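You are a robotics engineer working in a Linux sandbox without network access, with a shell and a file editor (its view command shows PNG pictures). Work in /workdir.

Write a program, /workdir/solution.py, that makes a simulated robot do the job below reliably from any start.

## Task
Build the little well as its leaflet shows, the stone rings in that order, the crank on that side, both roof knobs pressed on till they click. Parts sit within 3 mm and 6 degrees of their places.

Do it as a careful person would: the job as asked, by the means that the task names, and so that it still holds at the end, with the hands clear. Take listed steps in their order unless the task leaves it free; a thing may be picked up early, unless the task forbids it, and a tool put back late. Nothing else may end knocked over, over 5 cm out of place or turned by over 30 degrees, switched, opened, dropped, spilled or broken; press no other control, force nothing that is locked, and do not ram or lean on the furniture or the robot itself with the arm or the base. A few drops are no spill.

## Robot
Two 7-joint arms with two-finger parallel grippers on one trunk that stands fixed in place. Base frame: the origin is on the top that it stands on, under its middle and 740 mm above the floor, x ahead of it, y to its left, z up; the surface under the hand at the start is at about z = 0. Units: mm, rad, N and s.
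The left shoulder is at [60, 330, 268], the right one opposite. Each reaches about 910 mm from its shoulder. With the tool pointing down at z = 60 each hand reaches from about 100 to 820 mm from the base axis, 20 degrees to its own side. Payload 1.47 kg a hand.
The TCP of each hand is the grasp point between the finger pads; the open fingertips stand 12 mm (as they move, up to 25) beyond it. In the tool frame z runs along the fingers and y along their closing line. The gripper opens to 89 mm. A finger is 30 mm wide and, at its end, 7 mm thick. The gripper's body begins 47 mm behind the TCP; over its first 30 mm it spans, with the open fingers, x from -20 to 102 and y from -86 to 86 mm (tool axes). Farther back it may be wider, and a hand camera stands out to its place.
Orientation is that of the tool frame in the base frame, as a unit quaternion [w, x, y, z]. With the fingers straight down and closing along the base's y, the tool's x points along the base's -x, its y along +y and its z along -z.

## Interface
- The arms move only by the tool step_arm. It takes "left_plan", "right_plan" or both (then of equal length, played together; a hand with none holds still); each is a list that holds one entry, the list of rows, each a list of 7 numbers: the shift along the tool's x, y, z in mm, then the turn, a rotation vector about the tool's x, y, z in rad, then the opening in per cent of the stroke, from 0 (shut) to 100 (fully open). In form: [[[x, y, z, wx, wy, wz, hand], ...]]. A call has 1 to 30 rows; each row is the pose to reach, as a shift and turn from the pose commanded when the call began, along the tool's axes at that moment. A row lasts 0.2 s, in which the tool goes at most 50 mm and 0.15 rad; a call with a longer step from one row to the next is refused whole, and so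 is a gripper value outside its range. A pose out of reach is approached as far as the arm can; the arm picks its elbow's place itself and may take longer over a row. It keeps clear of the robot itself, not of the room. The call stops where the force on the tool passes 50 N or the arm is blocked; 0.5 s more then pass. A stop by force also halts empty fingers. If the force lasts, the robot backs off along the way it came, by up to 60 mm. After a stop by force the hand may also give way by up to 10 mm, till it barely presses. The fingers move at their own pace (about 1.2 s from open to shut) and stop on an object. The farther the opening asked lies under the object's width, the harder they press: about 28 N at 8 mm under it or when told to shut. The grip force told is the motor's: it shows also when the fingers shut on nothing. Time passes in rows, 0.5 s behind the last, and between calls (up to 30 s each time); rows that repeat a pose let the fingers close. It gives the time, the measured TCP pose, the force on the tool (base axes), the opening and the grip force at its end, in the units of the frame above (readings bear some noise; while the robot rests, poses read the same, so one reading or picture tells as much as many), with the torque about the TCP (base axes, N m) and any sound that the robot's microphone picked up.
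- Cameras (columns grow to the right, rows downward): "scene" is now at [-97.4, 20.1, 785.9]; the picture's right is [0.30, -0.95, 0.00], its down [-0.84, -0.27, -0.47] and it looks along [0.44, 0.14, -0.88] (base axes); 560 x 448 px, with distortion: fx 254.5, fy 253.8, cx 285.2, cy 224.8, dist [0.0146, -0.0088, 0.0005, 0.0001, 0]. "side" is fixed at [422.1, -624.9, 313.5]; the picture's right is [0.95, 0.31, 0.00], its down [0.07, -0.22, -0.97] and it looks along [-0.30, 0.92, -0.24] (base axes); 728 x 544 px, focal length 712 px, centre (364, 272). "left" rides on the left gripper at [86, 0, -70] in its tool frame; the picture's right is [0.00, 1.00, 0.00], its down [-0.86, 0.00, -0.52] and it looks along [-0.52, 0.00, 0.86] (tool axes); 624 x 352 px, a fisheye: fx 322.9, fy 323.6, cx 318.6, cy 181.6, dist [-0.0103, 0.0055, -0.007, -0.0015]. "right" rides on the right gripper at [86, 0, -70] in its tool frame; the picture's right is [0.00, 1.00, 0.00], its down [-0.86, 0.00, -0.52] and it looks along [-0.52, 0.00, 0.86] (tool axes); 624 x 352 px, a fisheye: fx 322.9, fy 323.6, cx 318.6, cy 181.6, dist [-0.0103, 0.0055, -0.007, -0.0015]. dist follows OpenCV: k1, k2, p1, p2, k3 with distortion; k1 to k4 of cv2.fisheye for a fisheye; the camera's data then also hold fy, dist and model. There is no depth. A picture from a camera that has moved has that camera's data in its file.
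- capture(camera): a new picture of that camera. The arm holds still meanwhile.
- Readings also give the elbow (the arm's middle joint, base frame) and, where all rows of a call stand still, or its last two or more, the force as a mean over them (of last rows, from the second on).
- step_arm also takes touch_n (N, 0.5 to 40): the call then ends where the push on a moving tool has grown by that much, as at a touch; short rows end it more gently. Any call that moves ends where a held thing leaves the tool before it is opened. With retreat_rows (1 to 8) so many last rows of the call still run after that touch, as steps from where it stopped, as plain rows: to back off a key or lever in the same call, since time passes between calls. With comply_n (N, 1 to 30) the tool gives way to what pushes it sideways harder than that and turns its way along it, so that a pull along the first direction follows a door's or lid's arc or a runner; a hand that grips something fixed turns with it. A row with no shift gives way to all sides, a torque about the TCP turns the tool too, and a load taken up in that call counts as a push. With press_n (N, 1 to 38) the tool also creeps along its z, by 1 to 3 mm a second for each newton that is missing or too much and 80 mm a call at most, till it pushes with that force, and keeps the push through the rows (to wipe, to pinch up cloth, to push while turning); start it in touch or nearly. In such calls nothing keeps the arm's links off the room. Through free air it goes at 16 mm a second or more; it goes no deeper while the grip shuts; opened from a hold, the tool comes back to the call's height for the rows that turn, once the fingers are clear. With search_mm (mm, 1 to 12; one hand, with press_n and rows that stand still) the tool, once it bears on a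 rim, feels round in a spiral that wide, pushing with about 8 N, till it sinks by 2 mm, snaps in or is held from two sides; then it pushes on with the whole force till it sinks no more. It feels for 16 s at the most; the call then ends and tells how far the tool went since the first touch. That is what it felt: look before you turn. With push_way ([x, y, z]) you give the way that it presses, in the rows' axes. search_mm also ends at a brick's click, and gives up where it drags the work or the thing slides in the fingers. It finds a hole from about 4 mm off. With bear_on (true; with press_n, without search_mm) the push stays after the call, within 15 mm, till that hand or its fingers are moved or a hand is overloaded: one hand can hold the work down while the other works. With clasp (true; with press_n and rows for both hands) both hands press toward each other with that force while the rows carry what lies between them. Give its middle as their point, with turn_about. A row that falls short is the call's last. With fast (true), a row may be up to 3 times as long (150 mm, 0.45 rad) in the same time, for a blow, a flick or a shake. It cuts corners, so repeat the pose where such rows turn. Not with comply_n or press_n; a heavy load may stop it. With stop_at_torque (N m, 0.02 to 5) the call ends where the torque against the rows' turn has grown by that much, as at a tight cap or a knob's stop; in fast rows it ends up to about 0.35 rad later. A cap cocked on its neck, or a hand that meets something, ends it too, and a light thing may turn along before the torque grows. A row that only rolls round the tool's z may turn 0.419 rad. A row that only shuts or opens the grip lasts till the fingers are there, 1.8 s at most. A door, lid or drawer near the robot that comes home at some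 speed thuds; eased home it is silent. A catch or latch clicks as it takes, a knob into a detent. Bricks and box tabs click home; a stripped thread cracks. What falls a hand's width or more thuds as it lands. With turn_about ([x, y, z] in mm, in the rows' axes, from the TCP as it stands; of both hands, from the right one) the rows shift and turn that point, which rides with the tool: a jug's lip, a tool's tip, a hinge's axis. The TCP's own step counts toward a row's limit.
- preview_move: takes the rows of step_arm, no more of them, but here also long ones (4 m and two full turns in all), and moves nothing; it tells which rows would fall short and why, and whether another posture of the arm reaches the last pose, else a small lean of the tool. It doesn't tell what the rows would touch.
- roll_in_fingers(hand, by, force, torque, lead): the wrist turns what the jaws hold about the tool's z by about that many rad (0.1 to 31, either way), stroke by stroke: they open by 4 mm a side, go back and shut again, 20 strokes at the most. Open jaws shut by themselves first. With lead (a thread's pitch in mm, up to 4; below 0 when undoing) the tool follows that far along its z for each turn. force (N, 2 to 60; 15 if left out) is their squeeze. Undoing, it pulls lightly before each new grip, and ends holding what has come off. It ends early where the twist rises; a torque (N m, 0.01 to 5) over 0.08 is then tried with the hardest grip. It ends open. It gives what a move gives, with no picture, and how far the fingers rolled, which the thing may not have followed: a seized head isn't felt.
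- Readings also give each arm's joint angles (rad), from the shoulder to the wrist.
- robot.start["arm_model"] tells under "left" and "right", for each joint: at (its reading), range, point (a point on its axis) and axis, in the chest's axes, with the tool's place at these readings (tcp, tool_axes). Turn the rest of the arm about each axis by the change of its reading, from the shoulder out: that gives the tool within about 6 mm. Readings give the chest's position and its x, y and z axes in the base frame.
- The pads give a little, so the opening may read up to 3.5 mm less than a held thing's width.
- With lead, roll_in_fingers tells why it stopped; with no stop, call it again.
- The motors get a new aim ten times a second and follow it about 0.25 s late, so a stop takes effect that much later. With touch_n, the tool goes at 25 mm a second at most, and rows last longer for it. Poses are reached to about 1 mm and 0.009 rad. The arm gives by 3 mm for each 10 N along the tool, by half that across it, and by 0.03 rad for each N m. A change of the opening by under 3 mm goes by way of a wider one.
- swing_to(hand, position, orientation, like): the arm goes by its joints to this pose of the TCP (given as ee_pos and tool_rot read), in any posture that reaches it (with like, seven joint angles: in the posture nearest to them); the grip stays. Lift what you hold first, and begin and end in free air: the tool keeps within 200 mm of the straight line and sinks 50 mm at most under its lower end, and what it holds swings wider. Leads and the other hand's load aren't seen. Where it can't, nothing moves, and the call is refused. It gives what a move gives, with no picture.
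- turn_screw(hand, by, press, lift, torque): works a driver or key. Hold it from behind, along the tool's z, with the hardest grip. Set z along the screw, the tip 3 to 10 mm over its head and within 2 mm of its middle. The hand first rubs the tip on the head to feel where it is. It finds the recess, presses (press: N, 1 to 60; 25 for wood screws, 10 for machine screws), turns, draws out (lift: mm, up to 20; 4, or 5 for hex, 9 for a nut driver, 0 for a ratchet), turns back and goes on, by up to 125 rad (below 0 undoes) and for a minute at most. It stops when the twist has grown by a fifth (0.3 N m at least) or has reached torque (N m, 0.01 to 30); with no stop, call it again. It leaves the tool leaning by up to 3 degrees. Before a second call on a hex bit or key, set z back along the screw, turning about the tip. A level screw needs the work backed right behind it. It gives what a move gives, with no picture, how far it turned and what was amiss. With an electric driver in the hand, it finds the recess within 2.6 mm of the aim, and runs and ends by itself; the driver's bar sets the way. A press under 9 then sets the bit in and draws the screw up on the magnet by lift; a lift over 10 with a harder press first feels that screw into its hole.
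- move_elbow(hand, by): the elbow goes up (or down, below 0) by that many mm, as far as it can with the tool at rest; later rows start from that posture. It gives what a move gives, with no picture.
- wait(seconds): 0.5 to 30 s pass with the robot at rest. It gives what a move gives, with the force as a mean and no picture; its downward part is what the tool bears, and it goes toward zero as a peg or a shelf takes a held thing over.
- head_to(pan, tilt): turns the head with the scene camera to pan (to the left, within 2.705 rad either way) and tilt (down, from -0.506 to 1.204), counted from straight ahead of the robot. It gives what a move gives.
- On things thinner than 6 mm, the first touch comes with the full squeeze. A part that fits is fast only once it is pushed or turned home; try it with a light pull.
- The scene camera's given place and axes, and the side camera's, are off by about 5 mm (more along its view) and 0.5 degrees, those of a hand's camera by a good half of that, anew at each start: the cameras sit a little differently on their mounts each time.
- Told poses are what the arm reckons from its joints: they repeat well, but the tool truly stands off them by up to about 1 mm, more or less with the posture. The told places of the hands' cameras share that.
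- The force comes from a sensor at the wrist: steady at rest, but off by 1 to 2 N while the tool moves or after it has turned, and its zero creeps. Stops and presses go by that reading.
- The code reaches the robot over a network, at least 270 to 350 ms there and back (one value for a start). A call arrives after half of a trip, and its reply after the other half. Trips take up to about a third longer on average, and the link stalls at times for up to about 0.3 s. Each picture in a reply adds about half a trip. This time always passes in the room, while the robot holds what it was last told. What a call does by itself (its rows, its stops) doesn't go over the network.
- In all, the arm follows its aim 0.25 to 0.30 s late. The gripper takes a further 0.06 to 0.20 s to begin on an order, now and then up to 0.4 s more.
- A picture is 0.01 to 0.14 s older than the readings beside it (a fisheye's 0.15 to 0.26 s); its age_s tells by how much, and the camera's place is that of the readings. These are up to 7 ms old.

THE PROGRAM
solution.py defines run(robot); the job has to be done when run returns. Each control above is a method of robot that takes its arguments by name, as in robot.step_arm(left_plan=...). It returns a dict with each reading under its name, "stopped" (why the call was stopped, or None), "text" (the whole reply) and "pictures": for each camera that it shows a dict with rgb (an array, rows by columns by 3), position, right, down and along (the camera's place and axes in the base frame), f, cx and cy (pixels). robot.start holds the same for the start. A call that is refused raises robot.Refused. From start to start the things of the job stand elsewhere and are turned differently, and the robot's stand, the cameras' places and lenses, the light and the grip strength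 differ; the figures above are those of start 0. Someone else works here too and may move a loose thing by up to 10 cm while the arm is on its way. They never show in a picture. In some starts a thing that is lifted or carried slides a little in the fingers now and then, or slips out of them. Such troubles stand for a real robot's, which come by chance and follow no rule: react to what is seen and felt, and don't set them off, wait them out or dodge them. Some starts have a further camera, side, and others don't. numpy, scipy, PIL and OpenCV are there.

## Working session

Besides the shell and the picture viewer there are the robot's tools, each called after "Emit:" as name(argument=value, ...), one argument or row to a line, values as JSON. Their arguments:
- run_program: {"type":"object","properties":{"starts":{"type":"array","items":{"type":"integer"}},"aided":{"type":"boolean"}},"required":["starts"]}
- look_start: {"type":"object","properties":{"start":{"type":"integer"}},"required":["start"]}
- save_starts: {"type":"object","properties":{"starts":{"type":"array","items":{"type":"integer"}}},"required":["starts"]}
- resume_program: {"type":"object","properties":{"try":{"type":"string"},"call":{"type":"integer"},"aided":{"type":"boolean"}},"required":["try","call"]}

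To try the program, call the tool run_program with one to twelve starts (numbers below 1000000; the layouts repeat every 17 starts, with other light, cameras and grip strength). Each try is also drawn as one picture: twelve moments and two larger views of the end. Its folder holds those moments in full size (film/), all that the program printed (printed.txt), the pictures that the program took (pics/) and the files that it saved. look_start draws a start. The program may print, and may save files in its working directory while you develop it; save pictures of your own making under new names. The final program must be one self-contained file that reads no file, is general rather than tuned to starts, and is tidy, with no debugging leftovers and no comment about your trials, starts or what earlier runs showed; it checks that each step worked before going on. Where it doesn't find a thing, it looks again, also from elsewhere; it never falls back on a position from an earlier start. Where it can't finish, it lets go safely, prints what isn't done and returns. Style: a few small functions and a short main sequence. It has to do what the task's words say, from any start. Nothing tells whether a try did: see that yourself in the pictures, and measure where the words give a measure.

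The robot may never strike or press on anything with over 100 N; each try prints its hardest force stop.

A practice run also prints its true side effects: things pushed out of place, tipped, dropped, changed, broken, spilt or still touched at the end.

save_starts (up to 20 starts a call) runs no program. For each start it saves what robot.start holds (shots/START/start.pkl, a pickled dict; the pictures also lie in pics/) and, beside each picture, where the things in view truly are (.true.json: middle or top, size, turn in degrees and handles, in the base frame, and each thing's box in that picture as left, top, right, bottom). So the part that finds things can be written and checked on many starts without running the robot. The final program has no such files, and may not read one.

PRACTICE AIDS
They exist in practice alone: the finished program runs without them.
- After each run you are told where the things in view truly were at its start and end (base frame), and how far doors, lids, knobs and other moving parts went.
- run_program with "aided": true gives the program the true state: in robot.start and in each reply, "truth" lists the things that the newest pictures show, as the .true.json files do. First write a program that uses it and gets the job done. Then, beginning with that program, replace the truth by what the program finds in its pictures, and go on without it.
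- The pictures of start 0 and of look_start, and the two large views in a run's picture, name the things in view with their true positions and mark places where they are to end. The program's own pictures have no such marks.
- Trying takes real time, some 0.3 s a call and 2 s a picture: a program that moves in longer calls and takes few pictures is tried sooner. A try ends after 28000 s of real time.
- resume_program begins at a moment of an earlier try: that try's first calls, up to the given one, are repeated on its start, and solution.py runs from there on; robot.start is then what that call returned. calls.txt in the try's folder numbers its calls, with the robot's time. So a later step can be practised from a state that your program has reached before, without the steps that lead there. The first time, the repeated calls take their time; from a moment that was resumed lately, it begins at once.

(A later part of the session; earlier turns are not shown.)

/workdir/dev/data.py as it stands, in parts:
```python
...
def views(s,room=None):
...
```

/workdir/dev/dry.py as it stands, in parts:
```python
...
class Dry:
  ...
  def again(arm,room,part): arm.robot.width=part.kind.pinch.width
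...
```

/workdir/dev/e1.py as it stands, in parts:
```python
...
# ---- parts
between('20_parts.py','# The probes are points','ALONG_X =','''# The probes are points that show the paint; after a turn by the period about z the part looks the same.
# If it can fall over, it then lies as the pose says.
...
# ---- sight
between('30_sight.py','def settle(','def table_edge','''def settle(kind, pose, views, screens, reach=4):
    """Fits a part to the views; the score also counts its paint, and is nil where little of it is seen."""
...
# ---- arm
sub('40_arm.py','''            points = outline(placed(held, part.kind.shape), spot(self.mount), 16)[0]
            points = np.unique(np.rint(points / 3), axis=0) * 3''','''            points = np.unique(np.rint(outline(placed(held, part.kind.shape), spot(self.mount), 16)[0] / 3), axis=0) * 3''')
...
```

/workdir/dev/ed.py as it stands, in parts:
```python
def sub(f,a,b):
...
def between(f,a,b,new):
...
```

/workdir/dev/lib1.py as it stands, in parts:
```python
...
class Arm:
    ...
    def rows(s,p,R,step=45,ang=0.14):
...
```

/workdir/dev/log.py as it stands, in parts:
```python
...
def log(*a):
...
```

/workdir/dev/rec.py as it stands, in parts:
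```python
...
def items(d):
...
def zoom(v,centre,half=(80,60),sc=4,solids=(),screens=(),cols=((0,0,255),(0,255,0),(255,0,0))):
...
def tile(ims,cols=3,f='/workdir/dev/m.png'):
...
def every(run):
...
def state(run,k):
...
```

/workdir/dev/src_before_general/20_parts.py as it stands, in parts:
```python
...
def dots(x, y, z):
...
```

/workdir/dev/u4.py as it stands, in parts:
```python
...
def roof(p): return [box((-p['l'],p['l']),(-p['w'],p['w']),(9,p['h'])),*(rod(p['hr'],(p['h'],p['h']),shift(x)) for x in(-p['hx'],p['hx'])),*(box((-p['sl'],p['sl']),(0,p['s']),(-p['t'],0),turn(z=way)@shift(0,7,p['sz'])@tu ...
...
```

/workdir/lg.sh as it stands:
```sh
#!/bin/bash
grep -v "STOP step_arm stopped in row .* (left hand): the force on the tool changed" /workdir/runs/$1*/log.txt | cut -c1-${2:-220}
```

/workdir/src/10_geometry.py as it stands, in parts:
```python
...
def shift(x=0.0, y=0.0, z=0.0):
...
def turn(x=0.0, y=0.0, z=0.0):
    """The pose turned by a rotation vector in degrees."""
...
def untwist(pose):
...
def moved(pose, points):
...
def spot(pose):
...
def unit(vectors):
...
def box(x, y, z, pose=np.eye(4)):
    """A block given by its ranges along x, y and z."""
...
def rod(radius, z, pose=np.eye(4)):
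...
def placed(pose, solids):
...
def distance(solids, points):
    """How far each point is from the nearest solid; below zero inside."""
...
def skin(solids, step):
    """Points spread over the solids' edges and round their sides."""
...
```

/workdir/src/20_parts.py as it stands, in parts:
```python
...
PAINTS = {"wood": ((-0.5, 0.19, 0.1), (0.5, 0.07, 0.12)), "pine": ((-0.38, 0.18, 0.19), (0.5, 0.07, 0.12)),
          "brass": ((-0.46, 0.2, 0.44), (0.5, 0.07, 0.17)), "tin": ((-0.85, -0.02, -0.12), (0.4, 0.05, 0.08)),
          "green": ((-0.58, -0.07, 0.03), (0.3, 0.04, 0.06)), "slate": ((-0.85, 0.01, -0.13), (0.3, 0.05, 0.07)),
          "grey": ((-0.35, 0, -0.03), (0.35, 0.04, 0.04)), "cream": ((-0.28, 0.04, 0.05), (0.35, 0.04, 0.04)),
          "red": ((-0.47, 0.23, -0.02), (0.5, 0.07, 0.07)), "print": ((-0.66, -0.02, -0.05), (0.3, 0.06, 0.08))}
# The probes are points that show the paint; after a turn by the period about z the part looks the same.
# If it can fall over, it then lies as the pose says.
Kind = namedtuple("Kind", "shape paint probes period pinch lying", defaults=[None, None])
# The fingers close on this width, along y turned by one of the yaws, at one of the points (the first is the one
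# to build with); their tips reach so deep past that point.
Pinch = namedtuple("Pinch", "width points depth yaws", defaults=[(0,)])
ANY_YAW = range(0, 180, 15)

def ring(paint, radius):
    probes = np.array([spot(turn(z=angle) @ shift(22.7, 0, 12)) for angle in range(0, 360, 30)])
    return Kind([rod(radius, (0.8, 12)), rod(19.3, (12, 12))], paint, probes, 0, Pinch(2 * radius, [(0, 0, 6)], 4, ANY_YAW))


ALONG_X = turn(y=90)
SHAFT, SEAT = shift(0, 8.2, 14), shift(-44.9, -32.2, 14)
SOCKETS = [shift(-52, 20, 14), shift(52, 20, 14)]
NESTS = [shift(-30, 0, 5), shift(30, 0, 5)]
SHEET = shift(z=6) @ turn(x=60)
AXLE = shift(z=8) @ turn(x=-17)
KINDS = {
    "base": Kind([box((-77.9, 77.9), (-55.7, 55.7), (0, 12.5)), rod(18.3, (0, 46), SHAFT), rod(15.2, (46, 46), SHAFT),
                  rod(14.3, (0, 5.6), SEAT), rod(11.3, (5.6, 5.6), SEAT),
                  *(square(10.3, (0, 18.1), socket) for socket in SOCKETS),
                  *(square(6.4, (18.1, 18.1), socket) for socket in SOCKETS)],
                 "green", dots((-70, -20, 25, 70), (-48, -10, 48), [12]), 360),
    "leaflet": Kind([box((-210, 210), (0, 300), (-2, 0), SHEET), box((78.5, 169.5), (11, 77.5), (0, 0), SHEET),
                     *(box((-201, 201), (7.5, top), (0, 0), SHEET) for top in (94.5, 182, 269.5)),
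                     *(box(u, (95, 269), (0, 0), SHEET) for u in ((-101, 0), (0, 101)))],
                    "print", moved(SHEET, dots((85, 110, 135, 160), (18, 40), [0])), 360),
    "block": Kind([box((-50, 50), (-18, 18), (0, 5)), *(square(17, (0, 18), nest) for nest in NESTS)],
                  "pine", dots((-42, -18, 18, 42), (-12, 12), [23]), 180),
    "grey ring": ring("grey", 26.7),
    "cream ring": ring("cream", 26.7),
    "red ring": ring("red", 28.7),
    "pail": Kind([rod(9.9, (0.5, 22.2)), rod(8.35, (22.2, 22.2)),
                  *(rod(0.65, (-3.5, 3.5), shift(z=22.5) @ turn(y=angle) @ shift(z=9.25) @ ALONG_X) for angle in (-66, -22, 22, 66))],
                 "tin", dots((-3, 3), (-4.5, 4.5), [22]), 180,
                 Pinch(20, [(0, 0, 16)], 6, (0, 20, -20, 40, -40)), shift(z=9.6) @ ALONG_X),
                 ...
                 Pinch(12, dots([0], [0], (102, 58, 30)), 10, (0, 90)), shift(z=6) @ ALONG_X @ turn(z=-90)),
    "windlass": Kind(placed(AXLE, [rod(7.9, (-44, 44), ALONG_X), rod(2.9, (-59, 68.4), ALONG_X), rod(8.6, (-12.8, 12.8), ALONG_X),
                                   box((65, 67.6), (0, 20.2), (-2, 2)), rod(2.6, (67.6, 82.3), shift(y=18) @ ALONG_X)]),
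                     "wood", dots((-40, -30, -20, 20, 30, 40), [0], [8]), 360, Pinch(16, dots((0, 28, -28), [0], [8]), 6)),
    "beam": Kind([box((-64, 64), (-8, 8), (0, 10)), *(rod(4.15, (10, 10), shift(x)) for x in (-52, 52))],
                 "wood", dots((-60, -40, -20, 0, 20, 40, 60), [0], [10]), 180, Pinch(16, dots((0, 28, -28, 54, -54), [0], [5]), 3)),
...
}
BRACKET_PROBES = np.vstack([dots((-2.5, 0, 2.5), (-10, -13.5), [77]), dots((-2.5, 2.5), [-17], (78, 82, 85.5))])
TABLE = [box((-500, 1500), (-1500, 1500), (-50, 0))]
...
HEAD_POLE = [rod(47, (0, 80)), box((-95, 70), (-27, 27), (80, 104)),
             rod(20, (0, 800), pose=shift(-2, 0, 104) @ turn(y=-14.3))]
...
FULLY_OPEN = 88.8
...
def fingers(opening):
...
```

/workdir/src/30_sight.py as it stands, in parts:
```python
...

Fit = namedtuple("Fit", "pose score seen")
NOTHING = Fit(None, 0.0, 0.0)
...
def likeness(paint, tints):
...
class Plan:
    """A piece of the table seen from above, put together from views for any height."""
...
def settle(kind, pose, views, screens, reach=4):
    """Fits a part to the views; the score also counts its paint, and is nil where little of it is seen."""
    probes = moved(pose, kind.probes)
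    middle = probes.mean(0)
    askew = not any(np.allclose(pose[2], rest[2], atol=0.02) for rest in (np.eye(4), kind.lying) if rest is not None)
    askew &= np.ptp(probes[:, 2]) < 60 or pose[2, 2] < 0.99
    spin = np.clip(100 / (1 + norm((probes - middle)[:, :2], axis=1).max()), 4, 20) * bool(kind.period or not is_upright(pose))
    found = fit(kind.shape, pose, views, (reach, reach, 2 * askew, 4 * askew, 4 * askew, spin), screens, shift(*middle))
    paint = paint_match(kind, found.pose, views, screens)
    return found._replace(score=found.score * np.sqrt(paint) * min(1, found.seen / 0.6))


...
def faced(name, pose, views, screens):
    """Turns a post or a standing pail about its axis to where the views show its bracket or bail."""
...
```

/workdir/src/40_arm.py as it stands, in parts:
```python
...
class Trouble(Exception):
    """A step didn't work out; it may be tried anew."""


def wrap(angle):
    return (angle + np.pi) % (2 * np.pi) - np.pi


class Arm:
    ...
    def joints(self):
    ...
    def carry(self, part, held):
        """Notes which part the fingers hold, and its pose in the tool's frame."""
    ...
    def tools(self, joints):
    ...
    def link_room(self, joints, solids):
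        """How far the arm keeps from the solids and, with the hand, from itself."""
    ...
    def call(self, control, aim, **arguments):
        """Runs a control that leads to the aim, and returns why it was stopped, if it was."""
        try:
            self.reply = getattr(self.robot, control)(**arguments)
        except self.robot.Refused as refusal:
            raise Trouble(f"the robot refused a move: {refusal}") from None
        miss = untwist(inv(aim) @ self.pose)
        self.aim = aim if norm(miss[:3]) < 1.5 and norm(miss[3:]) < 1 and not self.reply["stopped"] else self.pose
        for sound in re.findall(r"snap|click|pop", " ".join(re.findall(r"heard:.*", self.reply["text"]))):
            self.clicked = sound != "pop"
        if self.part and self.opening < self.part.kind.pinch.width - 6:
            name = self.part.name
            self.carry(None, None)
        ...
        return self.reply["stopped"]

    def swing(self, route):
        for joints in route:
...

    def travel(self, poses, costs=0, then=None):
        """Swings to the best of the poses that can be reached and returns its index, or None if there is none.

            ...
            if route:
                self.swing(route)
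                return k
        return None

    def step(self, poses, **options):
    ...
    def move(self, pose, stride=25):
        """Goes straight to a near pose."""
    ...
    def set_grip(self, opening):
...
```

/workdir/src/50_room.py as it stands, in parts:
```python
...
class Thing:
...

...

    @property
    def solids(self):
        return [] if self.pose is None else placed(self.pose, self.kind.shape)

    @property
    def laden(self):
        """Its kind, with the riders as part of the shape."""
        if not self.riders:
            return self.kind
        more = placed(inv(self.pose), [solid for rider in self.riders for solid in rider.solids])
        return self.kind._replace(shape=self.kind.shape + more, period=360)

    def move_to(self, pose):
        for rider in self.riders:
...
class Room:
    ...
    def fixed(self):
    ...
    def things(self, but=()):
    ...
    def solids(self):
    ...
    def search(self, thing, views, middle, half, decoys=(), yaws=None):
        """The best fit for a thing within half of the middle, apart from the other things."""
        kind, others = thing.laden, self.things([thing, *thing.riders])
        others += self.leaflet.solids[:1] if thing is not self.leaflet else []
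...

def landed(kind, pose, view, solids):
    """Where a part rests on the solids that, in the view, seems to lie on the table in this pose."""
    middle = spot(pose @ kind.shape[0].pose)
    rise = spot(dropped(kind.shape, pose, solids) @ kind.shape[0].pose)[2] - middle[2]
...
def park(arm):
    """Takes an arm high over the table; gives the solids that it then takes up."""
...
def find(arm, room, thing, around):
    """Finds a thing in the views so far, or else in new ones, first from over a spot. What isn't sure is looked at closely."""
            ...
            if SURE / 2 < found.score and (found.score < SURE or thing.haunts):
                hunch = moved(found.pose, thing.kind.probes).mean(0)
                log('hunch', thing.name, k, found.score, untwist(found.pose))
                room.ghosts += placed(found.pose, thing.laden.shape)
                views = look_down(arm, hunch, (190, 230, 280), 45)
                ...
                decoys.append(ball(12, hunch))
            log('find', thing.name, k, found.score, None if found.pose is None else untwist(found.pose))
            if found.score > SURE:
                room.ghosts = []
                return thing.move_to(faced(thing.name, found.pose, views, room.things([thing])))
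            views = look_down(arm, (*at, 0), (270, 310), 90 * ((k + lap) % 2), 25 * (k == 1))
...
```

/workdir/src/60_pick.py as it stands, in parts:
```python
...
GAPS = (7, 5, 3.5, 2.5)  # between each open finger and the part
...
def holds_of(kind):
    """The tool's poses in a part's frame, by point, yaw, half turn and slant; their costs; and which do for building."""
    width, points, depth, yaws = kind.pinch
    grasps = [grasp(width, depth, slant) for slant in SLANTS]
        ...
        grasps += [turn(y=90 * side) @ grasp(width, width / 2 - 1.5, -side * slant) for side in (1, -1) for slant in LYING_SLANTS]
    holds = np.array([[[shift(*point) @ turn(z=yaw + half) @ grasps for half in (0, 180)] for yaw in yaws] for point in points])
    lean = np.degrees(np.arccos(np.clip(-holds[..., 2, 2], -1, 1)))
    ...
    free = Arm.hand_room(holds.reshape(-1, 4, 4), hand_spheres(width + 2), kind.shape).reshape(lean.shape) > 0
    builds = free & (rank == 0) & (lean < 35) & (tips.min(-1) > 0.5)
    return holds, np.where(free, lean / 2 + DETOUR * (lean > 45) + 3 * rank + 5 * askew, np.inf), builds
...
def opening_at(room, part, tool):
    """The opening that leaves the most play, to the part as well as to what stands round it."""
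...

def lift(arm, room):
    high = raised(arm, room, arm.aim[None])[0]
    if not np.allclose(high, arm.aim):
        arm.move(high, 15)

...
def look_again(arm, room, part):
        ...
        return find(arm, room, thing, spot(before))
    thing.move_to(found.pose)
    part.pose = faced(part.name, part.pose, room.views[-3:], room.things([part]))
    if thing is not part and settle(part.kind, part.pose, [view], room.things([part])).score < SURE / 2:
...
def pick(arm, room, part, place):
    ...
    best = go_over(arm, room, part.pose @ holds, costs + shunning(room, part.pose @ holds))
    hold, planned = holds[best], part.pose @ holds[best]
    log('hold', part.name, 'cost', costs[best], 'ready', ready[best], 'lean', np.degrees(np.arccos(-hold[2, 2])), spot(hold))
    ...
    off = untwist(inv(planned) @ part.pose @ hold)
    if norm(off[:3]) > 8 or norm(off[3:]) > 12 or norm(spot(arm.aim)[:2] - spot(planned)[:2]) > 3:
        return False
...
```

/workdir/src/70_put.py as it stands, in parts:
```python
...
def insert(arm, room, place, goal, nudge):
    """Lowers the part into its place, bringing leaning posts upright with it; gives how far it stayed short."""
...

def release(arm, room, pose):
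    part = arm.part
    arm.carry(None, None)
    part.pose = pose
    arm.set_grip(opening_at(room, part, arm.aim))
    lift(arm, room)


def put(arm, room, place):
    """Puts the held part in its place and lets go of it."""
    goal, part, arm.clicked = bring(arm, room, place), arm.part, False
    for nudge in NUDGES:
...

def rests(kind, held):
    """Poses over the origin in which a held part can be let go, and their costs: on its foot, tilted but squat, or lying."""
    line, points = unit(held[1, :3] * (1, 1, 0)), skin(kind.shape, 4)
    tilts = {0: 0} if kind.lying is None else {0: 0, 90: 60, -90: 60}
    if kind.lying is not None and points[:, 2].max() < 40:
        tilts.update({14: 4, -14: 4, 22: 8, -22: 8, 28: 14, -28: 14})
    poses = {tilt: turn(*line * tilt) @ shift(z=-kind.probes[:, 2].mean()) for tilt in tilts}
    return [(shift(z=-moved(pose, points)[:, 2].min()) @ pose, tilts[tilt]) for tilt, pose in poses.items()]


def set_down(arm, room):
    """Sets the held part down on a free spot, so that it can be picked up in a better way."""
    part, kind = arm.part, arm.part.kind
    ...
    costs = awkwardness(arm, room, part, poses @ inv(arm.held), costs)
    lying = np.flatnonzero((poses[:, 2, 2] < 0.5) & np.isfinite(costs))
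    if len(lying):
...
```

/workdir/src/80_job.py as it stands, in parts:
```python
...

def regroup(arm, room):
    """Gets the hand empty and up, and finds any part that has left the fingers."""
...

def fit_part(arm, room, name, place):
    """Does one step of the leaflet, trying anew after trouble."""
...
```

```bash
cd /workdir; for s in 56 63 66; do echo == $s; ./lg.sh 023_start$s 200 | grep -n -B3 -m2 TROUBLE | cut -c1-160; tail -16 runs/023_start$s/calls.txt | cut -c1-330; done; cat resume.sh; cat dev/dry.py; cat dev/x2.py
```

```text
== 56
35-hold firm 0.61 [-0.31  1.05  0.08] slid 0.57 [ 1.1   7.61 -2.5 ] 
36-set down post [266.9  -41.72   0.  ] tilt 0.00 7.45
37-offer cream ring 68.31 cream ring 0.28
38:TROUBLE the robot refused a move: it found no way there; nothing moved 172.70 [164.7 347.3 210.3]
39-offer cream ring 87.33 cream ring 0.35
40:TROUBLE the robot refused a move: it found no way there; nothing moved 172.70 [164.7 347.3 210.3]
51 139.4 s capture
52 142.1 s step_arm
53 146.2 s step_arm
54 146.5 s capture
55 148.5 s step_arm
56 148.8 s capture
57 150.9 s step_arm
58 151.3 s capture
59 155.4 s swing_to
60 157.3 s step_arm
61 160.9 s step_arm
62 163.2 s step_arm
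63 164.7 s step_arm
64 166.8 s step_arm
65 172.7 s swing_to
66 200.8 s swing_to
== 63
47-hold firm 0.61 [ 0.07  1.21 -0.08] slid 0.60 [-0.9  -0.27  0.58] 
48-set down post [265.18 -20.96   0.  ] tilt 0.00 7.96
49-offer grey ring 67.83 grey ring 0.28
50:TROUBLE the robot refused a move: it found no way there; nothing moved 214.90 [280.6 206.3 169.2]
51-offer grey ring 67.63 grey ring 0.28
52:TROUBLE the robot refused a move: it found no way there; nothing moved 214.90 [280.6 206.3 169.2]
77 183.1 s capture
78 185.9 s step_arm
79 190.0 s step_arm
80 190.2 s capture
81 192.3 s step_arm
82 192.6 s capture
83 194.7 s step_arm
84 195.1 s capture
85 199.3 s swing_to
86 201.2 s step_arm
87 204.8 s step_arm
88 206.8 s step_arm
89 208.3 s step_arm
90 210.4 s step_arm
91 214.9 s swing_to
92 240.5 s swing_to
== 66
174-check 0.57 1.47 [-0.36  2.19 -0.38 -0.68  0.28  0.  ]
175-== STEP 11 knob clock 627.30 cpu 108.16 call 324
176-offer knob 37.37 knob 0.00
177:TROUBLE the robot refused a move: it found no way there; nothing moved 632.90 [249.2 293.8 256.1]
178-offer knob 37.32 knob 0.00
179:TROUBLE the robot refused a move: it found no way there; nothing moved 632.90 [249.2 293.8 256.1]
311 606.5 s step_arm
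312 608.0 s step_arm
313 609.5 s step_arm
314 611.7 s step_arm
315 612.8 s step_arm
316 614.9 s step_arm
317 616.4 s step_arm
318 617.9 s step_arm
319 619.6 s step_arm
320 619.9 s capture
321 622.6 s step_arm
322 624.3 s step_arm
323 624.6 s capture
324 627.3 s step_arm
325 632.9 s swing_to
326 663.1 s swing_to
#!/bin/bash
# ./resume.sh RUN STEP : builds solution.py to go on from that step; prints the call number
cd /workdir; python3 - "$@" <<'P'
import glob,sys,base64,pickle
f=glob.glob('runs/%s*/state%s.pkl'%tuple(sys.argv[1:3]))[0]; b=open(f,'rb').read()
open('dev/state.py','w').write('STATE = pickle.loads(base64.b64decode(%r))\n'%base64.b64encode(b))
c=pickle.loads(b)['calls']; print(f,'call',c, [l for l in open(f.rsplit('/',1)[0]+'/calls.txt') if l.startswith('%d '%c)])
P
./build.sh dev/log.py dev/state.py
# planning only: kinematic fake robot, perfect perception
from data import *
import time,sys,copy
def quat(P): return np.roll(Rotation.from_matrix(P[:3,:3]).as_quat(),1).tolist()
class Dry:
    class Refused(Exception): pass
    def __init__(s,st):
        s.start=st; s.r={k:v for k,v in st.items() if k not in('pictures','arm_model')}; s.r['text']=''; s.r['stopped']=None; s.arms={}; s.width=0; s.calls=0; s.minwall=1e3; s.minself=1e3; s.trace=[]
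    def set(s,h,j):
        a=s.arms[h]; P=a.tools(j); s.r=dict(s.r); s.r.update({h+'_joint angles':j.tolist(),h+'_ee_pos':spot(P).tolist(),h+'_tool_rot':quat(P)})
    def swing_to(s,hand,position,orientation,like): s.calls+=1; s.set(hand,np.array(like)); s.minself=min(s.minself,s.arms[hand].link_room(np.array([like]),s.arms[hand].room.fixed())[0]); s.trace.append(('swing',np.array(like))); return s.r
    def preview_move(s,**k): return {'text':'every row is in reach'}
    def step_arm(s,left_plan,**o):
        s.calls+=1; a=s.arms['left']; j=np.array(s.r['left_joint angles']); P=a.aim
        for row in left_plan[0]:
            goal=P@twist([*row[:3],*np.degrees(row[3:6])]); j,miss=a.converge(j[None],goal[None],6); j=j[0]
            lr=a.link_room(j[None],a.room.fixed())[0]; s.minself=min(s.minself,lr)
            if miss[0]>2 or (j<a.limits[:,0]).any() or (j>a.limits[:,1]).any(): print('   !! limit',j,miss)
        s.set('left',j); s.r['left_gripper_width']=max(row[6]*.888,s.width if row[6]==0 else 0); return s.r
def setup(s,jitter=None):
    st=start(s); rb=Dry(st); room=Room(); arm=Arm(rb,'left',room); right=Arm(rb,'right',room); rb.arms=dict(left=arm,right=right)
    room.wall=13+arm.leftmost(); room.idle_arm=park(right); T=runtruth(s)
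    room.base.pose=T['base'][0]; room.wall=spot(room.base.pose)[1]+340; room.leaflet.pose=T['leaflet'][0]; room.block.pose=T['block'][0]; room.clutter=55
    room.block.riders=[Thing('post',P) for P in T['post']]; room.parts=list(room.block.riders)+[Thing(k,P) for k in T if k not in('post','block','base','leaflet') for P in T[k]]
    return rb,arm,room
def patch(rb=None,verbose=False):
  S.log=(lambda *a:print('     ',*[('%.2f'%x if isinstance(x,float) else x) for x in a]) if a[0] in ('offer','hold','set down') else None) if verbose else (lambda *a:print('[set down',a[1],a[2][:2].round(),'tilt %.0f]'%a[4],end=' ') if a[0]=='set down' else print('[%s lean %.0f c %.0f]'%(a[1],a[7],a[3]),end=' ') if a[0]=='hold' else None); S.DEV=lambda *a:None
  class NoView: screens=[]
  def again(arm,room,part): arm.robot.width=part.kind.pinch.width
  Arm.look=lambda s:NoView(); S.look_again=again; S.measure_hold=lambda *a:True; S.measure_base=lambda *a:None; S.measure_posts=lambda *a:None; S.faced=lambda n,p,*a:p
  S.fit=lambda shape,pose,*a,**k:Fit(pose,1.0,1.0); S.read_rings=lambda *a:['grey ring','cream ring','grey ring','red ring']; S.read_crank=lambda *a:0
  def insert(arm,room,place,goal,nudge):
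    home=room.base.pose@goal@inv(arm.held); come_down(arm,home,5); arm.clicked=True; return 0
  S.insert=insert
def build(rb,arm,room):
    for name,place in read_steps(arm,room):
        rb.minself=1e3; n=len(rb.trace); t1=time.process_time(); print('  ',name,end=' ')
        try: fit_part(arm,room,name,place)
        except Trouble as e: print('FAILED',e); break
        print('swings',len(rb.trace)-n,'room %.0f'%rb.minself,'cpu %.1f'%(time.process_time()-t1),flush=True)
    withdraw(arm,room)
if __name__=='__main__':
  patch()
  for s in map(int,sys.argv[1:]):
    rb,arm,room=setup(s); print('== layout',s); build(rb,arm,room)
from dry import *
patch(); rb,arm,room=setup(int(sys.argv[1])); steps=read_steps(arm,room); K=int(sys.argv[2])
for k in range(K): fit_part(arm,room,*steps[k])
patch(verbose=True); print()
_route=Arm.route; _follow=Arm.follow; _go=S.go_over; _travel=Arm.travel
def route(s,goal):
    t=time.process_time(); r=_route(s,goal); print('        route',None if r is None else len(r),'%.1f'%(time.process_time()-t),'from',s.joints,'to',goal, 'linkroom',s.link_room(np.array([s.joints,goal]),room.fixed()),'handroom',s.hand_room(s.tools(np.array([s.joints,goal])),s.hand,room.solids()+s.column)); return r
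def follow(s,j,p,margin=10):
    r=_follow(s,j,p,margin)
    if not r and margin==10: print('        no follow',j,spot(p[0]),spot(p[-1]))
    return r
def go(arm,room,tools,costs):
    print('       go_over',np.sort(costs)[:6]); return _go(arm,room,tools,costs)
def travel(s,poses,costs=0,then=None):
    print('       travel',s.hand_room(np.array(poses),s.hand,room.solids()+s.column)[:6],s.postures(poses)[1][:6],[spot(p) for p in poses[:2]]); return _travel(s,poses,costs,then)
Arm.route=route; Arm.follow=follow; S.go_over=go; Arm.travel=travel
fit_part(arm,room,*steps[K])
```

```bash
cd /workdir; cat dev/ed.py; cat dev/x3.py; cat dev/rec.py; cat dev/data.py
```

```text
def sub(f,a,b):
    f='/workdir/src/'+f if '/' not in f else f
    s=open(f).read(); assert s.count(a)==1,(f,a,s.count(a)); open(f,'w').write(s.replace(a,b))
def between(f,a,b,new):
    f='/workdir/src/'+f if '/' not in f else f
    s=open(f).read(); i=s.index(a); j=s.index(b,i) if b else len(s); open(f,'w').write(s[:i]+new+s[j:])
# dry runs with a fallen or moved part
from dry import *
import traceback
patch()
for seed in map(int,sys.argv[1:]):
    dice=np.random.default_rng(seed); s=int(dice.integers(17)); rb,arm,room=setup(s); steps=read_steps(arm,room)
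    K=int(dice.choice([0,2,3,4,4,4,5,5,6,6,7,8,9,10,10,11,11]))
    for name,place in steps[:K]:
        p=[t for t in room.loose if t.name==name][0]; p.pose=room.base.pose@place.pose; room.base.riders.append(p)
        if p in room.block.riders: room.block.riders.remove(p)
    name,place=steps[K]; p=[t for t in room.loose if t.name==name][0]
    if p in room.block.riders: room.block.riders.remove(p)
    old=p.pose; b=spot(room.base.pose)
    for _ in range(200):
        at=spot(old)+(b-spot(old))*dice.choice([0,dice.uniform(),1])+dice.normal(0,35,3); rest=p.kind.lying if p.kind.lying is not None else np.eye(4)
        if name=='post': rest=rest@turn(z=dice.choice([0,90,180]))@shift(z=0); rest=shift(-60)@rest
        P=shift(*at[:2])@turn(z=dice.uniform(0,360))@rest
        if name=='post' and skin(placed(P,p.kind.shape),5)[:,2].min()<-1: continue
        P=dropped(p.kind.shape,P,room.things([p]))
        if distance(room.things([p])+arm.column+room.fixed(),skin(placed(P,p.kind.shape),5)).min()>-0.5 and np.ptp(moved(P,p.kind.probes)[:,2])<25 and spot(P@p.kind.shape[0].pose)[2]<35: break
    p.pose=P; arm.grip=20
    for t in room.loose:
        if t.name==name and t is not p: t.name='other'
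    arm.travel([shift(*b[:2],300)@turn(z=180)@DOWN])
    print(seed,'layout',s,name,'at',(spot(P@p.kind.shape[0].pose)-b).round(),'axis',P[:3,2].round(1),end=' '); t1=time.process_time()
    try: fit_part(arm,room,name,place); print('ok %.0f'%(time.process_time()-t1))
    except Trouble as e: print('FAILED',e)
    except Exception: traceback.print_exc()
    sys.stdout.flush()
import sys; sys.path.insert(0,'/workdir/dev')
from data import *
def items(d):
    if os.path.exists(d+'/record.pkl'): return pickle.load(open(d+'/record.pkl','rb'))
    f=open(d+'/record.pks','rb'); out=[]
    while f.peek(1): out.append(pickle.load(f))
    return out
def record(run,only=None):
    d=glob.glob('/workdir/runs/%s*'%run)[0]; s=int(d.split('start')[-1])%17
    arm=Arm(FakeRobot(start(s)),'left',None); out=[]
    for tag,name,(pic,rd,me),extra in items(d):
        if only and name not in only: continue
        a=Arm.__new__(Arm); a.__dict__.update(arm.__dict__); a.reply=rd; a.mount_error=me
        v=View(pic,a); v.tag,v.name,v.extra,v.pic=tag,name,extra,pic; out.append(v)
    return out
def zoom(v,centre,half=(80,60),sc=4,solids=(),screens=(),cols=((0,0,255),(0,255,0),(255,0,0))):
    im=bright(v.pic['rgb'][...,::-1].copy()) if hasattr(v,'pic') else bgr(v)
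    im=cv2.resize(im,None,fx=sc,fy=sc,interpolation=cv2.INTER_CUBIC)
    for S_,c in zip(solids,cols): draw(im,v,S_,c,sc,screens)
    u,w=(v.project(np.array(centre,float))*sc).astype(int); hx,hy=half[0]*sc,half[1]*sc
    im=cv2.copyMakeBorder(im,hy*3,hy*3,hx*3,hx*3,cv2.BORDER_CONSTANT)
    return im[w+2*hy:w+4*hy,u+2*hx:u+4*hx][::-1,::-1].copy()
def tile(ims,cols=3,f='/workdir/dev/m.png'):
    h=max(i.shape[0] for i in ims); w=max(i.shape[1] for i in ims); rows=(len(ims)+cols-1)//cols
    out=np.zeros((rows*h,cols*w,3),np.uint8)
    for k,i in enumerate(ims): out[k//cols*h:k//cols*h+i.shape[0],k%cols*w:k%cols*w+i.shape[1]]=i
    cv2.imwrite(f,out)
def every(run):
    d=glob.glob('/workdir/runs/%s*'%run)[0]; s=int(d.split('start')[-1])%17
    room=Room(); arm=Arm(FakeRobot(start(s)),'left',room); out=[]; f=open(d+'/all.pks','rb')
    while f.peek(1):
        pic,rd,me=pickle.load(f)
        a=Arm.__new__(Arm); a.__dict__.update(arm.__dict__); a.reply=rd; a.mount_error=me
        v=View(pic,a); v.pic=pic; v.truth=rd.get('truth'); out.append(v)
    return out
def state(run,k):
    d=glob.glob('/workdir/runs/%s*'%run)[0]; s=pickle.load(open(d+'/state%d.pkl'%k,'rb'))
    room=Room(); arm=Arm(FakeRobot(s['start']),'left',room)
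    arm.mount_error, arm.aim, arm.grip = s['mount'], s['aim'], s['grip']
    room.wall, room.wall_strength, room.clutter, room.idle_arm = s['wall'], 9, s['clutter'], [Solid(*x) for x in s['idle']]
    room.base.pose, room.leaflet.pose, room.block.pose = s['poses']
    room.parts = [Thing(n, p) for n, p, *_ in s['parts']]
    room.base.riders, room.block.riders = ([t for t, x in zip(room.parts, s['parts']) if x[k]] for k in (2, 3))
    return arm,room,[(n, Place(*p)) for n, p in s['steps']]
import sys,glob,pickle,numpy as np,cv2
sys.path.insert(0,'/workdir'); sys.path.insert(0,'/workdir/dev')
import solution as S
from solution import *
from plan import truth,BASE
from ortho import stack
from sheet import bright
np.set_printoptions(precision=2,suppress=True,linewidth=200)
class FakeRobot:
    class Refused(Exception): pass
    def __init__(s,start): s.start=start
def start(s): return pickle.load(open(f'/workdir/shots/{s}/start.pkl','rb'))
def raw(s): return pickle.load(open(sorted(glob.glob(f'/workdir/runs/00[789]_start{s}/data.pkl'))[-1],'rb'))
def views(s,room=None):
    arm=Arm(FakeRobot(start(s)),'left',room); out=[]
    for tag,pic,rd in raw(s):
        arm.reply=rd; v=View(pic,arm); v.tag=tag; out.append(v)
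    return arm,out
def bgr(v): return bright(np.clip(v.rgb,0,255).astype(np.uint8)[...,::-1].copy())
def draw(im,v,solids,col=(0,0,255),sc=1,screens=()):
    eye=spot(v.camera); p,_=outline(solids,eye,1.0); ok=~hidden(solids,p,eye)&v.sees(p,screens)
    for x,y in (v.project(p[ok])+0.5)*sc-0.5:
        im[int(round(y)),int(round(x))]=col
    return im
import re,os
def runtruth(s):
    T={}
    for t in truth(s):
        c=np.array(t['centre'],float); P=shift(c[0],c[1])@turn(z=t['yaw']); n=t['name']
        k={'grey stone ring':'grey ring','cream stone ring':'cream ring','red stone ring':'red ring','toy pail':'pail','well post':'post','windlass':'windlass','tie beam':'beam','well roof':'roof','roof knob':'knob','well leaflet':'leaflet'}.get(n)
        if k=='post': P=P@shift(0,6,5)
        if k=='windlass': P=P@shift(-11.7,-6,0)
        if k: T.setdefault(k,[]).append(P)
    a,b=T['post']; T['block']=[shift(*((spot(a)+spot(b))/2)[:2])@turn(z=heading(a))]
    T['base']=[shift(*BASE[s])@turn(z=-90)]
    if 'leaflet' not in T: T['leaflet']=[{1:shift(633,605)@turn(z=-90),11:shift(638,188)@turn(z=-89)}[s]]
    T['leaflet']=[T['leaflet'][0]@shift(0,-98,0)]
    return T
def calviews(s,room=None):
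    arm,V=views(s,room); f=f'/workdir/dev/cache_cal{s}.pkl'
    if not os.path.exists(f):
        p=calibrate(arm,KINDS['base'].shape,shift(*BASE[s])@turn(z=-90),[v for v in V if v.tag=='base']); pickle.dump((p,arm.mount_error),open(f,'wb'))
    p,arm.mount_error=pickle.load(open(f,'rb'))
    return arm,V,p
def apart(kind, a, b):
    ends = kind.probes[[0, -1]] * (bool(kind.period), bool(kind.period), 1)
    return min(norm(moved(a, ends) - moved(b @ spin, ends), axis=1).max() for spin in spins(kind.period))
```

```bash
cd /workdir; cp -r src dev/src_0610; cat > /tmp/e.py <<'P'
import sys; sys.path.insert(0,'/workdir/dev')
from ed import *
# --- swing fallback
sub('40_arm.py','''    """A step didn't work out; it may be tried anew."""
''','''    """A step didn't work out; it may be tried anew."""


class Refusal(Trouble):
    """The robot wouldn't make a move."""
''')
sub('40_arm.py','raise Trouble(f"the robot refused a move: {refusal}") from None','raise Refusal(f"the robot refused a move: {refusal}") from None')
between('40_arm.py','    def swing(self, route):','    def travel(','''    def swing(self, start, goal):
        """Goes by the joints. Close to its own column the arm refuses that, so such stretches are gone in rows."""
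        pose = self.tools(goal)
        quaternion = np.roll(Rotation.from_matrix(pose[:3, :3]).as_quat(), 1)
        try:
            stop = self.call("swing_to", pose, hand=self.name, position=spot(pose).tolist(),
                             orientation=quaternion.tolist(), like=goal.tolist())
        except Refusal as refusal:
            log('refused', str(refusal), goal, spot(pose), self.link_room(np.array([start, goal]), self.room.fixed()))
            if np.abs(goal - start).max() > 0.25:
                self.swing(start, (start + goal) / 2)
                return self.swing((start + goal) / 2, goal)
            stop = self.step(self.tools(np.linspace(start, goal, 9)[1:]))
            log('rows', self.joints - goal)
        if stop or np.abs(self.joints - goal).max() > 0.8:
            raise Trouble(f"a swing went astray: {stop}")

''')
sub('40_arm.py','''                self.swing(route)
''','''                for start, goal in zip([self.joints, *route], route):
                    self.swing(start, goal)
''')
# --- forms
sub('20_parts.py','''# If it can fall over, it then lies as the pose says.
Kind = namedtuple("Kind", "shape paint probes period pinch lying", defaults=[None, None])
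# The fingers close on this width, along y turned by one of the yaws, at one of the points (the first is the one
# to build with); their tips reach so deep past that point.
Pinch = namedtuple("Pinch", "width points depth yaws", defaults=[(0,)])
''','''# If it can fall over, it then lies as the pose says. If it is tipped up, a roll about x brings it down again.
Kind = namedtuple("Kind", "shape paint probes period pinch lying rolls", defaults=[None, None, ()])
# The fingers close on this width, along y turned by one of the yaws and by the roll, at one of the points
# (the first is the one to build with); their tips reach so deep past that point.
Pinch = namedtuple("Pinch", "width points depth yaws roll", defaults=[(0,), 0])
''')
sub('20_parts.py','''    return Kind([rod(radius, (0.8, 12)), rod(19.3, (12, 12))], paint, probes, 0, Pinch(2 * radius, [(0, 0, 6)], 4, ANY_YAW))

''','''    return Kind([rod(radius, (0.8, 12)), rod(19.3, (12, 12))], paint, probes, 0, Pinch(2 * radius, [(0, 0, 6)], 4, ANY_YAW))


def windlass(roll):
    shape = [rod(7.9, (-44, 44), ALONG_X), rod(2.9, (-59, 68.4), ALONG_X), rod(8.6, (-12.8, 12.8), ALONG_X),
             box((65, 67.6), (0, 20.2), (-2, 2)), rod(2.6, (67.6, 82.3), shift(y=18) @ ALONG_X)]
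    return Kind(placed(shift(z=8) @ turn(x=roll), shape), "wood", dots((-40, -30, -20, 20, 30, 40), [0], [8]), 360,
                Pinch(16, dots((0, 28, -28), [0], [8]), 6))


def on_edge(kind, thickness, roll):
    """A flat part as it stands on its narrow side."""
    height = 2 * kind.shape[0].half[1]
    pose = shift(0, thickness / 2, height / 2) @ turn(x=90)
    probes = moved(pose, kind.probes) * (1, 0, 1)
    pinch = Pinch(thickness, np.multiply(kind.pinch.points, (1, 0, 0)) + (0, 0, height - 3), 3)
    return Kind(placed(pose, kind.shape) + placed(turn(z=180) @ pose, kind.shape[1:]), kind.paint,
                probes[probes[:, 2] > height - 16], 180, pinch, rolls=(roll, -roll))


def on_back(roof):
    """The roof as it lies on its ridge and one eave, with the other side standing up."""
    pose = shift(z=31) @ turn(x=-134.7)
    pinch = Pinch(2, dots((0, 25, -25), [29], [53]), 4, roll=-9)
    return Kind(placed(pose, roof.shape), roof.paint, moved(pose, roof.probes), 360, pinch, rolls=(73,))

''')
sub('20_parts.py','AXLE = shift(z=8) @ turn(x=-17)\n','')
between('20_parts.py','    "windlass": Kind(','    "beam": Kind(','    "windlass": windlass(-17),\n')
sub('20_parts.py','BRACKET_PROBES =','''TUMBLED = {"windlass": windlass(197), "beam": on_edge(KINDS["beam"], 10, 42), "roof": on_back(KINDS["roof"]),
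           **{name: on_edge(kind, 12, 25) for name, kind in KINDS.items() if "ring" in name}}
BRACKET_PROBES =''')
sub('30_sight.py','Fit = namedtuple("Fit", "pose score seen")','Fit = namedtuple("Fit", "pose score seen kind", defaults=[None])')
sub('30_sight.py','min(1, found.seen / 0.6))','min(1, found.seen / 0.6), kind=kind)')
sub('50_room.py','''    def move_to(self, pose):''','''    @property
    def forms(self):
        """The kinds that it may look like."""
        return [KINDS[self.name], TUMBLED[self.name]] if self.haunts and self.name in TUMBLED else [self.laden]

    def adopt(self, found):
        self.kind = self.kind if self.riders else found.kind
        self.move_to(found.pose)

    def move_to(self, pose):''')
between('50_room.py','''        kind, others = thing.laden,''','''

def landed(''','''        kind, others = thing.kind, self.things([thing, *thing.riders])
        others += self.leaflet.solids[:1] if thing is not self.leaflet else []
        alike = [solid for other in (self.block, *self.parts) for solid in other.solids
                 if other not in (thing, *thing.riders) and likeness(kind.paint, np.array(PAINTS[other.kind.paint][0])) > 0.5]
        plan, fits = Plan(views, middle[:2], half, [*HEAD_POLE, *decoys, *(alike if thing.haunts else others)]), []
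        for form in thing.forms:
            guesses = plan.guesses(kind if thing.riders else form, np.eye(4), yaws or range(0, form.period or 1, 5))
            if thing.haunts:
                guesses += [] if form.lying is None else plan.guesses(form, form.lying, range(0, 360, 5), 10)
                guesses = [landed(form, pose, views[-1], others) for pose in guesses] + thing.haunts
            fits += [settle(form, pose, views, HEAD_POLE + others, 6 if thing.haunts else 4) for pose in guesses]
        fits = [found for found in fits if np.median(distance([*others, *decoys], moved(found.pose, found.kind.probes))) > 2]
        return max(fits, key=lambda found: found.score, default=NOTHING)
''')
sub('50_room.py','hunch = moved(found.pose, thing.kind.probes).mean(0)','hunch = moved(found.pose, found.kind.probes).mean(0)')
sub('50_room.py','room.ghosts += placed(found.pose, thing.laden.shape)','room.ghosts += placed(found.pose, found.kind.shape)')
sub('50_room.py','''                return thing.move_to(faced(thing.name, found.pose, views, room.things([thing])))''',
'''                return thing.adopt(found._replace(pose=faced(thing.name, found.pose, views, room.things([thing]))))''')
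sub('50_room.py',"""log('find', thing.name, k, found.score,""","""log('find', thing.name, 'TUMBLED' * (found.kind is TUMBLED.get(thing.name, 0)), k, found.score,""")
sub('60_pick.py','    thing.move_to(found.pose)\n','    thing.adopt(found)\n')
sub('60_pick.py','width, points, depth, yaws = kind.pinch','width, points, depth, yaws, roll = kind.pinch')
sub('60_pick.py','''    holds = np.array([[[shift(*point) @ turn(z=yaw + half) @ grasps for half in (0, 180)] for yaw in yaws] for point in points])''',
'''    holds = np.array([[[shift(*point) @ turn(x=roll) @ turn(z=yaw + half) @ grasps for half in (0, 180)]
                       for yaw in yaws] for point in points])''')
sub('60_pick.py','& (tips.min(-1) > 0.5)','& (tips.min(-1) > 0.5) & (not kind.rolls)')
sub('60_pick.py','    hold, planned = holds[best], part.pose @ holds[best]','    kind, hold, planned = part.kind, holds[best], part.pose @ holds[best]')
sub('60_pick.py','    if norm(off[:3]) > 8 or','    if part.kind is not kind or norm(off[:3]) > 8 or')
between('70_put.py','def rests(','def set_down(','''def rests(kind, held):
    """Poses over the origin in which a held part can be let go, and their costs: on its foot, about to drop onto it, or lying."""
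    line, points = unit(held[1, :3] * (1, 1, 0)), skin(kind.shape, 4)
    tilts = {0: 0} if kind.lying is None else {0: 0, 90: 60, -90: 60}
    if kind.lying is not None and points[:, 2].max() < 40:
        tilts.update({14: 4, -14: 4, 22: 8, -22: 8, 28: 14, -28: 14})
    turns = [(turn(x=roll), 0) for roll in kind.rolls] or [(turn(*line * tilt), cost) for tilt, cost in tilts.items()]
    poses = [(turned @ shift(z=-kind.probes[:, 2].mean()), cost) for turned, cost in turns]
    return [(shift(z=-moved(pose, points)[:, 2].min()) @ pose, cost) for pose, cost in poses]


''')
sub('70_put.py','''def release(arm, room, pose):
    part = arm.part
    arm.carry(None, None)
    part.pose = pose
    arm.set_grip(opening_at(room, part, arm.aim))
    lift(arm, room)
''','''def release(arm, room, pose):
    """Lets go of the part in this pose; from under one that is to topple the fingers are drawn back."""
    part = arm.part
    arm.carry(None, None)
    part.pose = pose
    arm.set_grip(part.kind.pinch.width + 2 * GAPS[-1] if part.kind.rolls else opening_at(room, part, arm.aim))
    if part.kind.rolls:
        part.pose = None
        arm.move(arm.aim @ shift(z=-30), 8)
    lift(arm, room)
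''')
sub('70_put.py','''    lying = np.flatnonzero((poses[:, 2, 2] < 0.5) & np.isfinite(costs))''','''    lying = np.flatnonzero((abs(poses[:, 2, 2]) < 0.1) & np.isfinite(costs))''')
between('80_job.py','def regroup(','def fit_part(','''def free_hand(arm, room):
    """Gets the hand empty and up."""
    if not arm.part and arm.grip == 0:
        arm.set_grip(min(arm.opening + 8, FULLY_OPEN))
    lift(arm, room)
    if arm.part:
        set_down(arm, room)


def regroup(arm, room):
    """Frees the hand, and finds any part that has left the fingers."""
    free_hand(arm, room)
    for part in room.parts:
        if part.pose is None:
            find(arm, room, part, spot(arm.pose))


''')
sub('80_job.py','''        lift(arm, room)
        if arm.part:
            set_down(arm, room)
        park(arm)''','''        free_hand(arm, room)
        park(arm)''')
P
python3 /tmp/e.py && ./build.sh dev/log.py && cat > dev/y1.py <<'P'
from rec import *
import time
V=every('023_start57'); arm,room,steps=state('023_start57',8)
beam=[p for p in room.parts if p.name=='beam'][0]; beam.haunts=[beam.pose]; beam.pose=None
for v in V[-22:-14]:
    t=time.process_time(); f=room.search(beam,[v],(456,146),(150,150)); print(spot(v.tool),f.score,f.kind is TUMBLED['beam'],None if f.pose is None else untwist(f.pose),'%.1f'%(time.process_time()-t))
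P
export OMP_NUM_THREADS=1 OPENBLAS_NUM_THREADS=1; cd dev; python3 y1.py
```

```text
[334.4 151.8 145.6] 0.6585379071860379 False [362.76 172.48   0.     0.     0.   107.4 ] 2.9
[179.3 152.1 145. ] 0.670988552559756 False [362.93 172.25   0.     0.     0.   107.32] 2.6
[363.2 173.3  93. ] 0.6402673532683357 False [363.14 172.55   0.     0.     0.   107.42] 2.8
[363.1 172.   26.5] 0.5588589901792251 False [362.86 172.07   0.     0.     0.   107.38] 2.6
[363.1 171.9  26.7] 0.49466356801142214 False [362.26 171.97   0.     0.     0.   107.38] 2.5
[345.6 150.7 213.2] 0.3060937387673894 True [322.27  97.56   0.     0.     0.    90.02] 2.6
[274.8 132.  206.6] 0.25366496222984103 False [455.94 129.85   0.     0.     0.    91.93] 2.6
[411.8 165.  184.6] 0.5996880539931613 True [455.8  147.14   0.     0.     0.    90.54] 2.6
```

```bash
cd /workdir/dev; export OMP_NUM_THREADS=1 OPENBLAS_NUM_THREADS=1; cat > y2.py <<'P'
from rec import *
V=every('023_start57'); arm,room,steps=state('023_start57',8)
beam=[p for p in room.parts if p.name=='beam'][0]; beam.haunts=[beam.pose]; beam.pose=None
ims=[]
for v in V[-17:-14]:
    f=room.search(beam,[v],(456,146),(150,150)); ims.append(zoom(v,spot(f.pose),(150,110),2,[placed(f.pose,f.kind.shape)],room.things())); print(f.seen)
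tile(ims)
P
python3 y2.py
```

```text
1.0
0.5625
1.0
```

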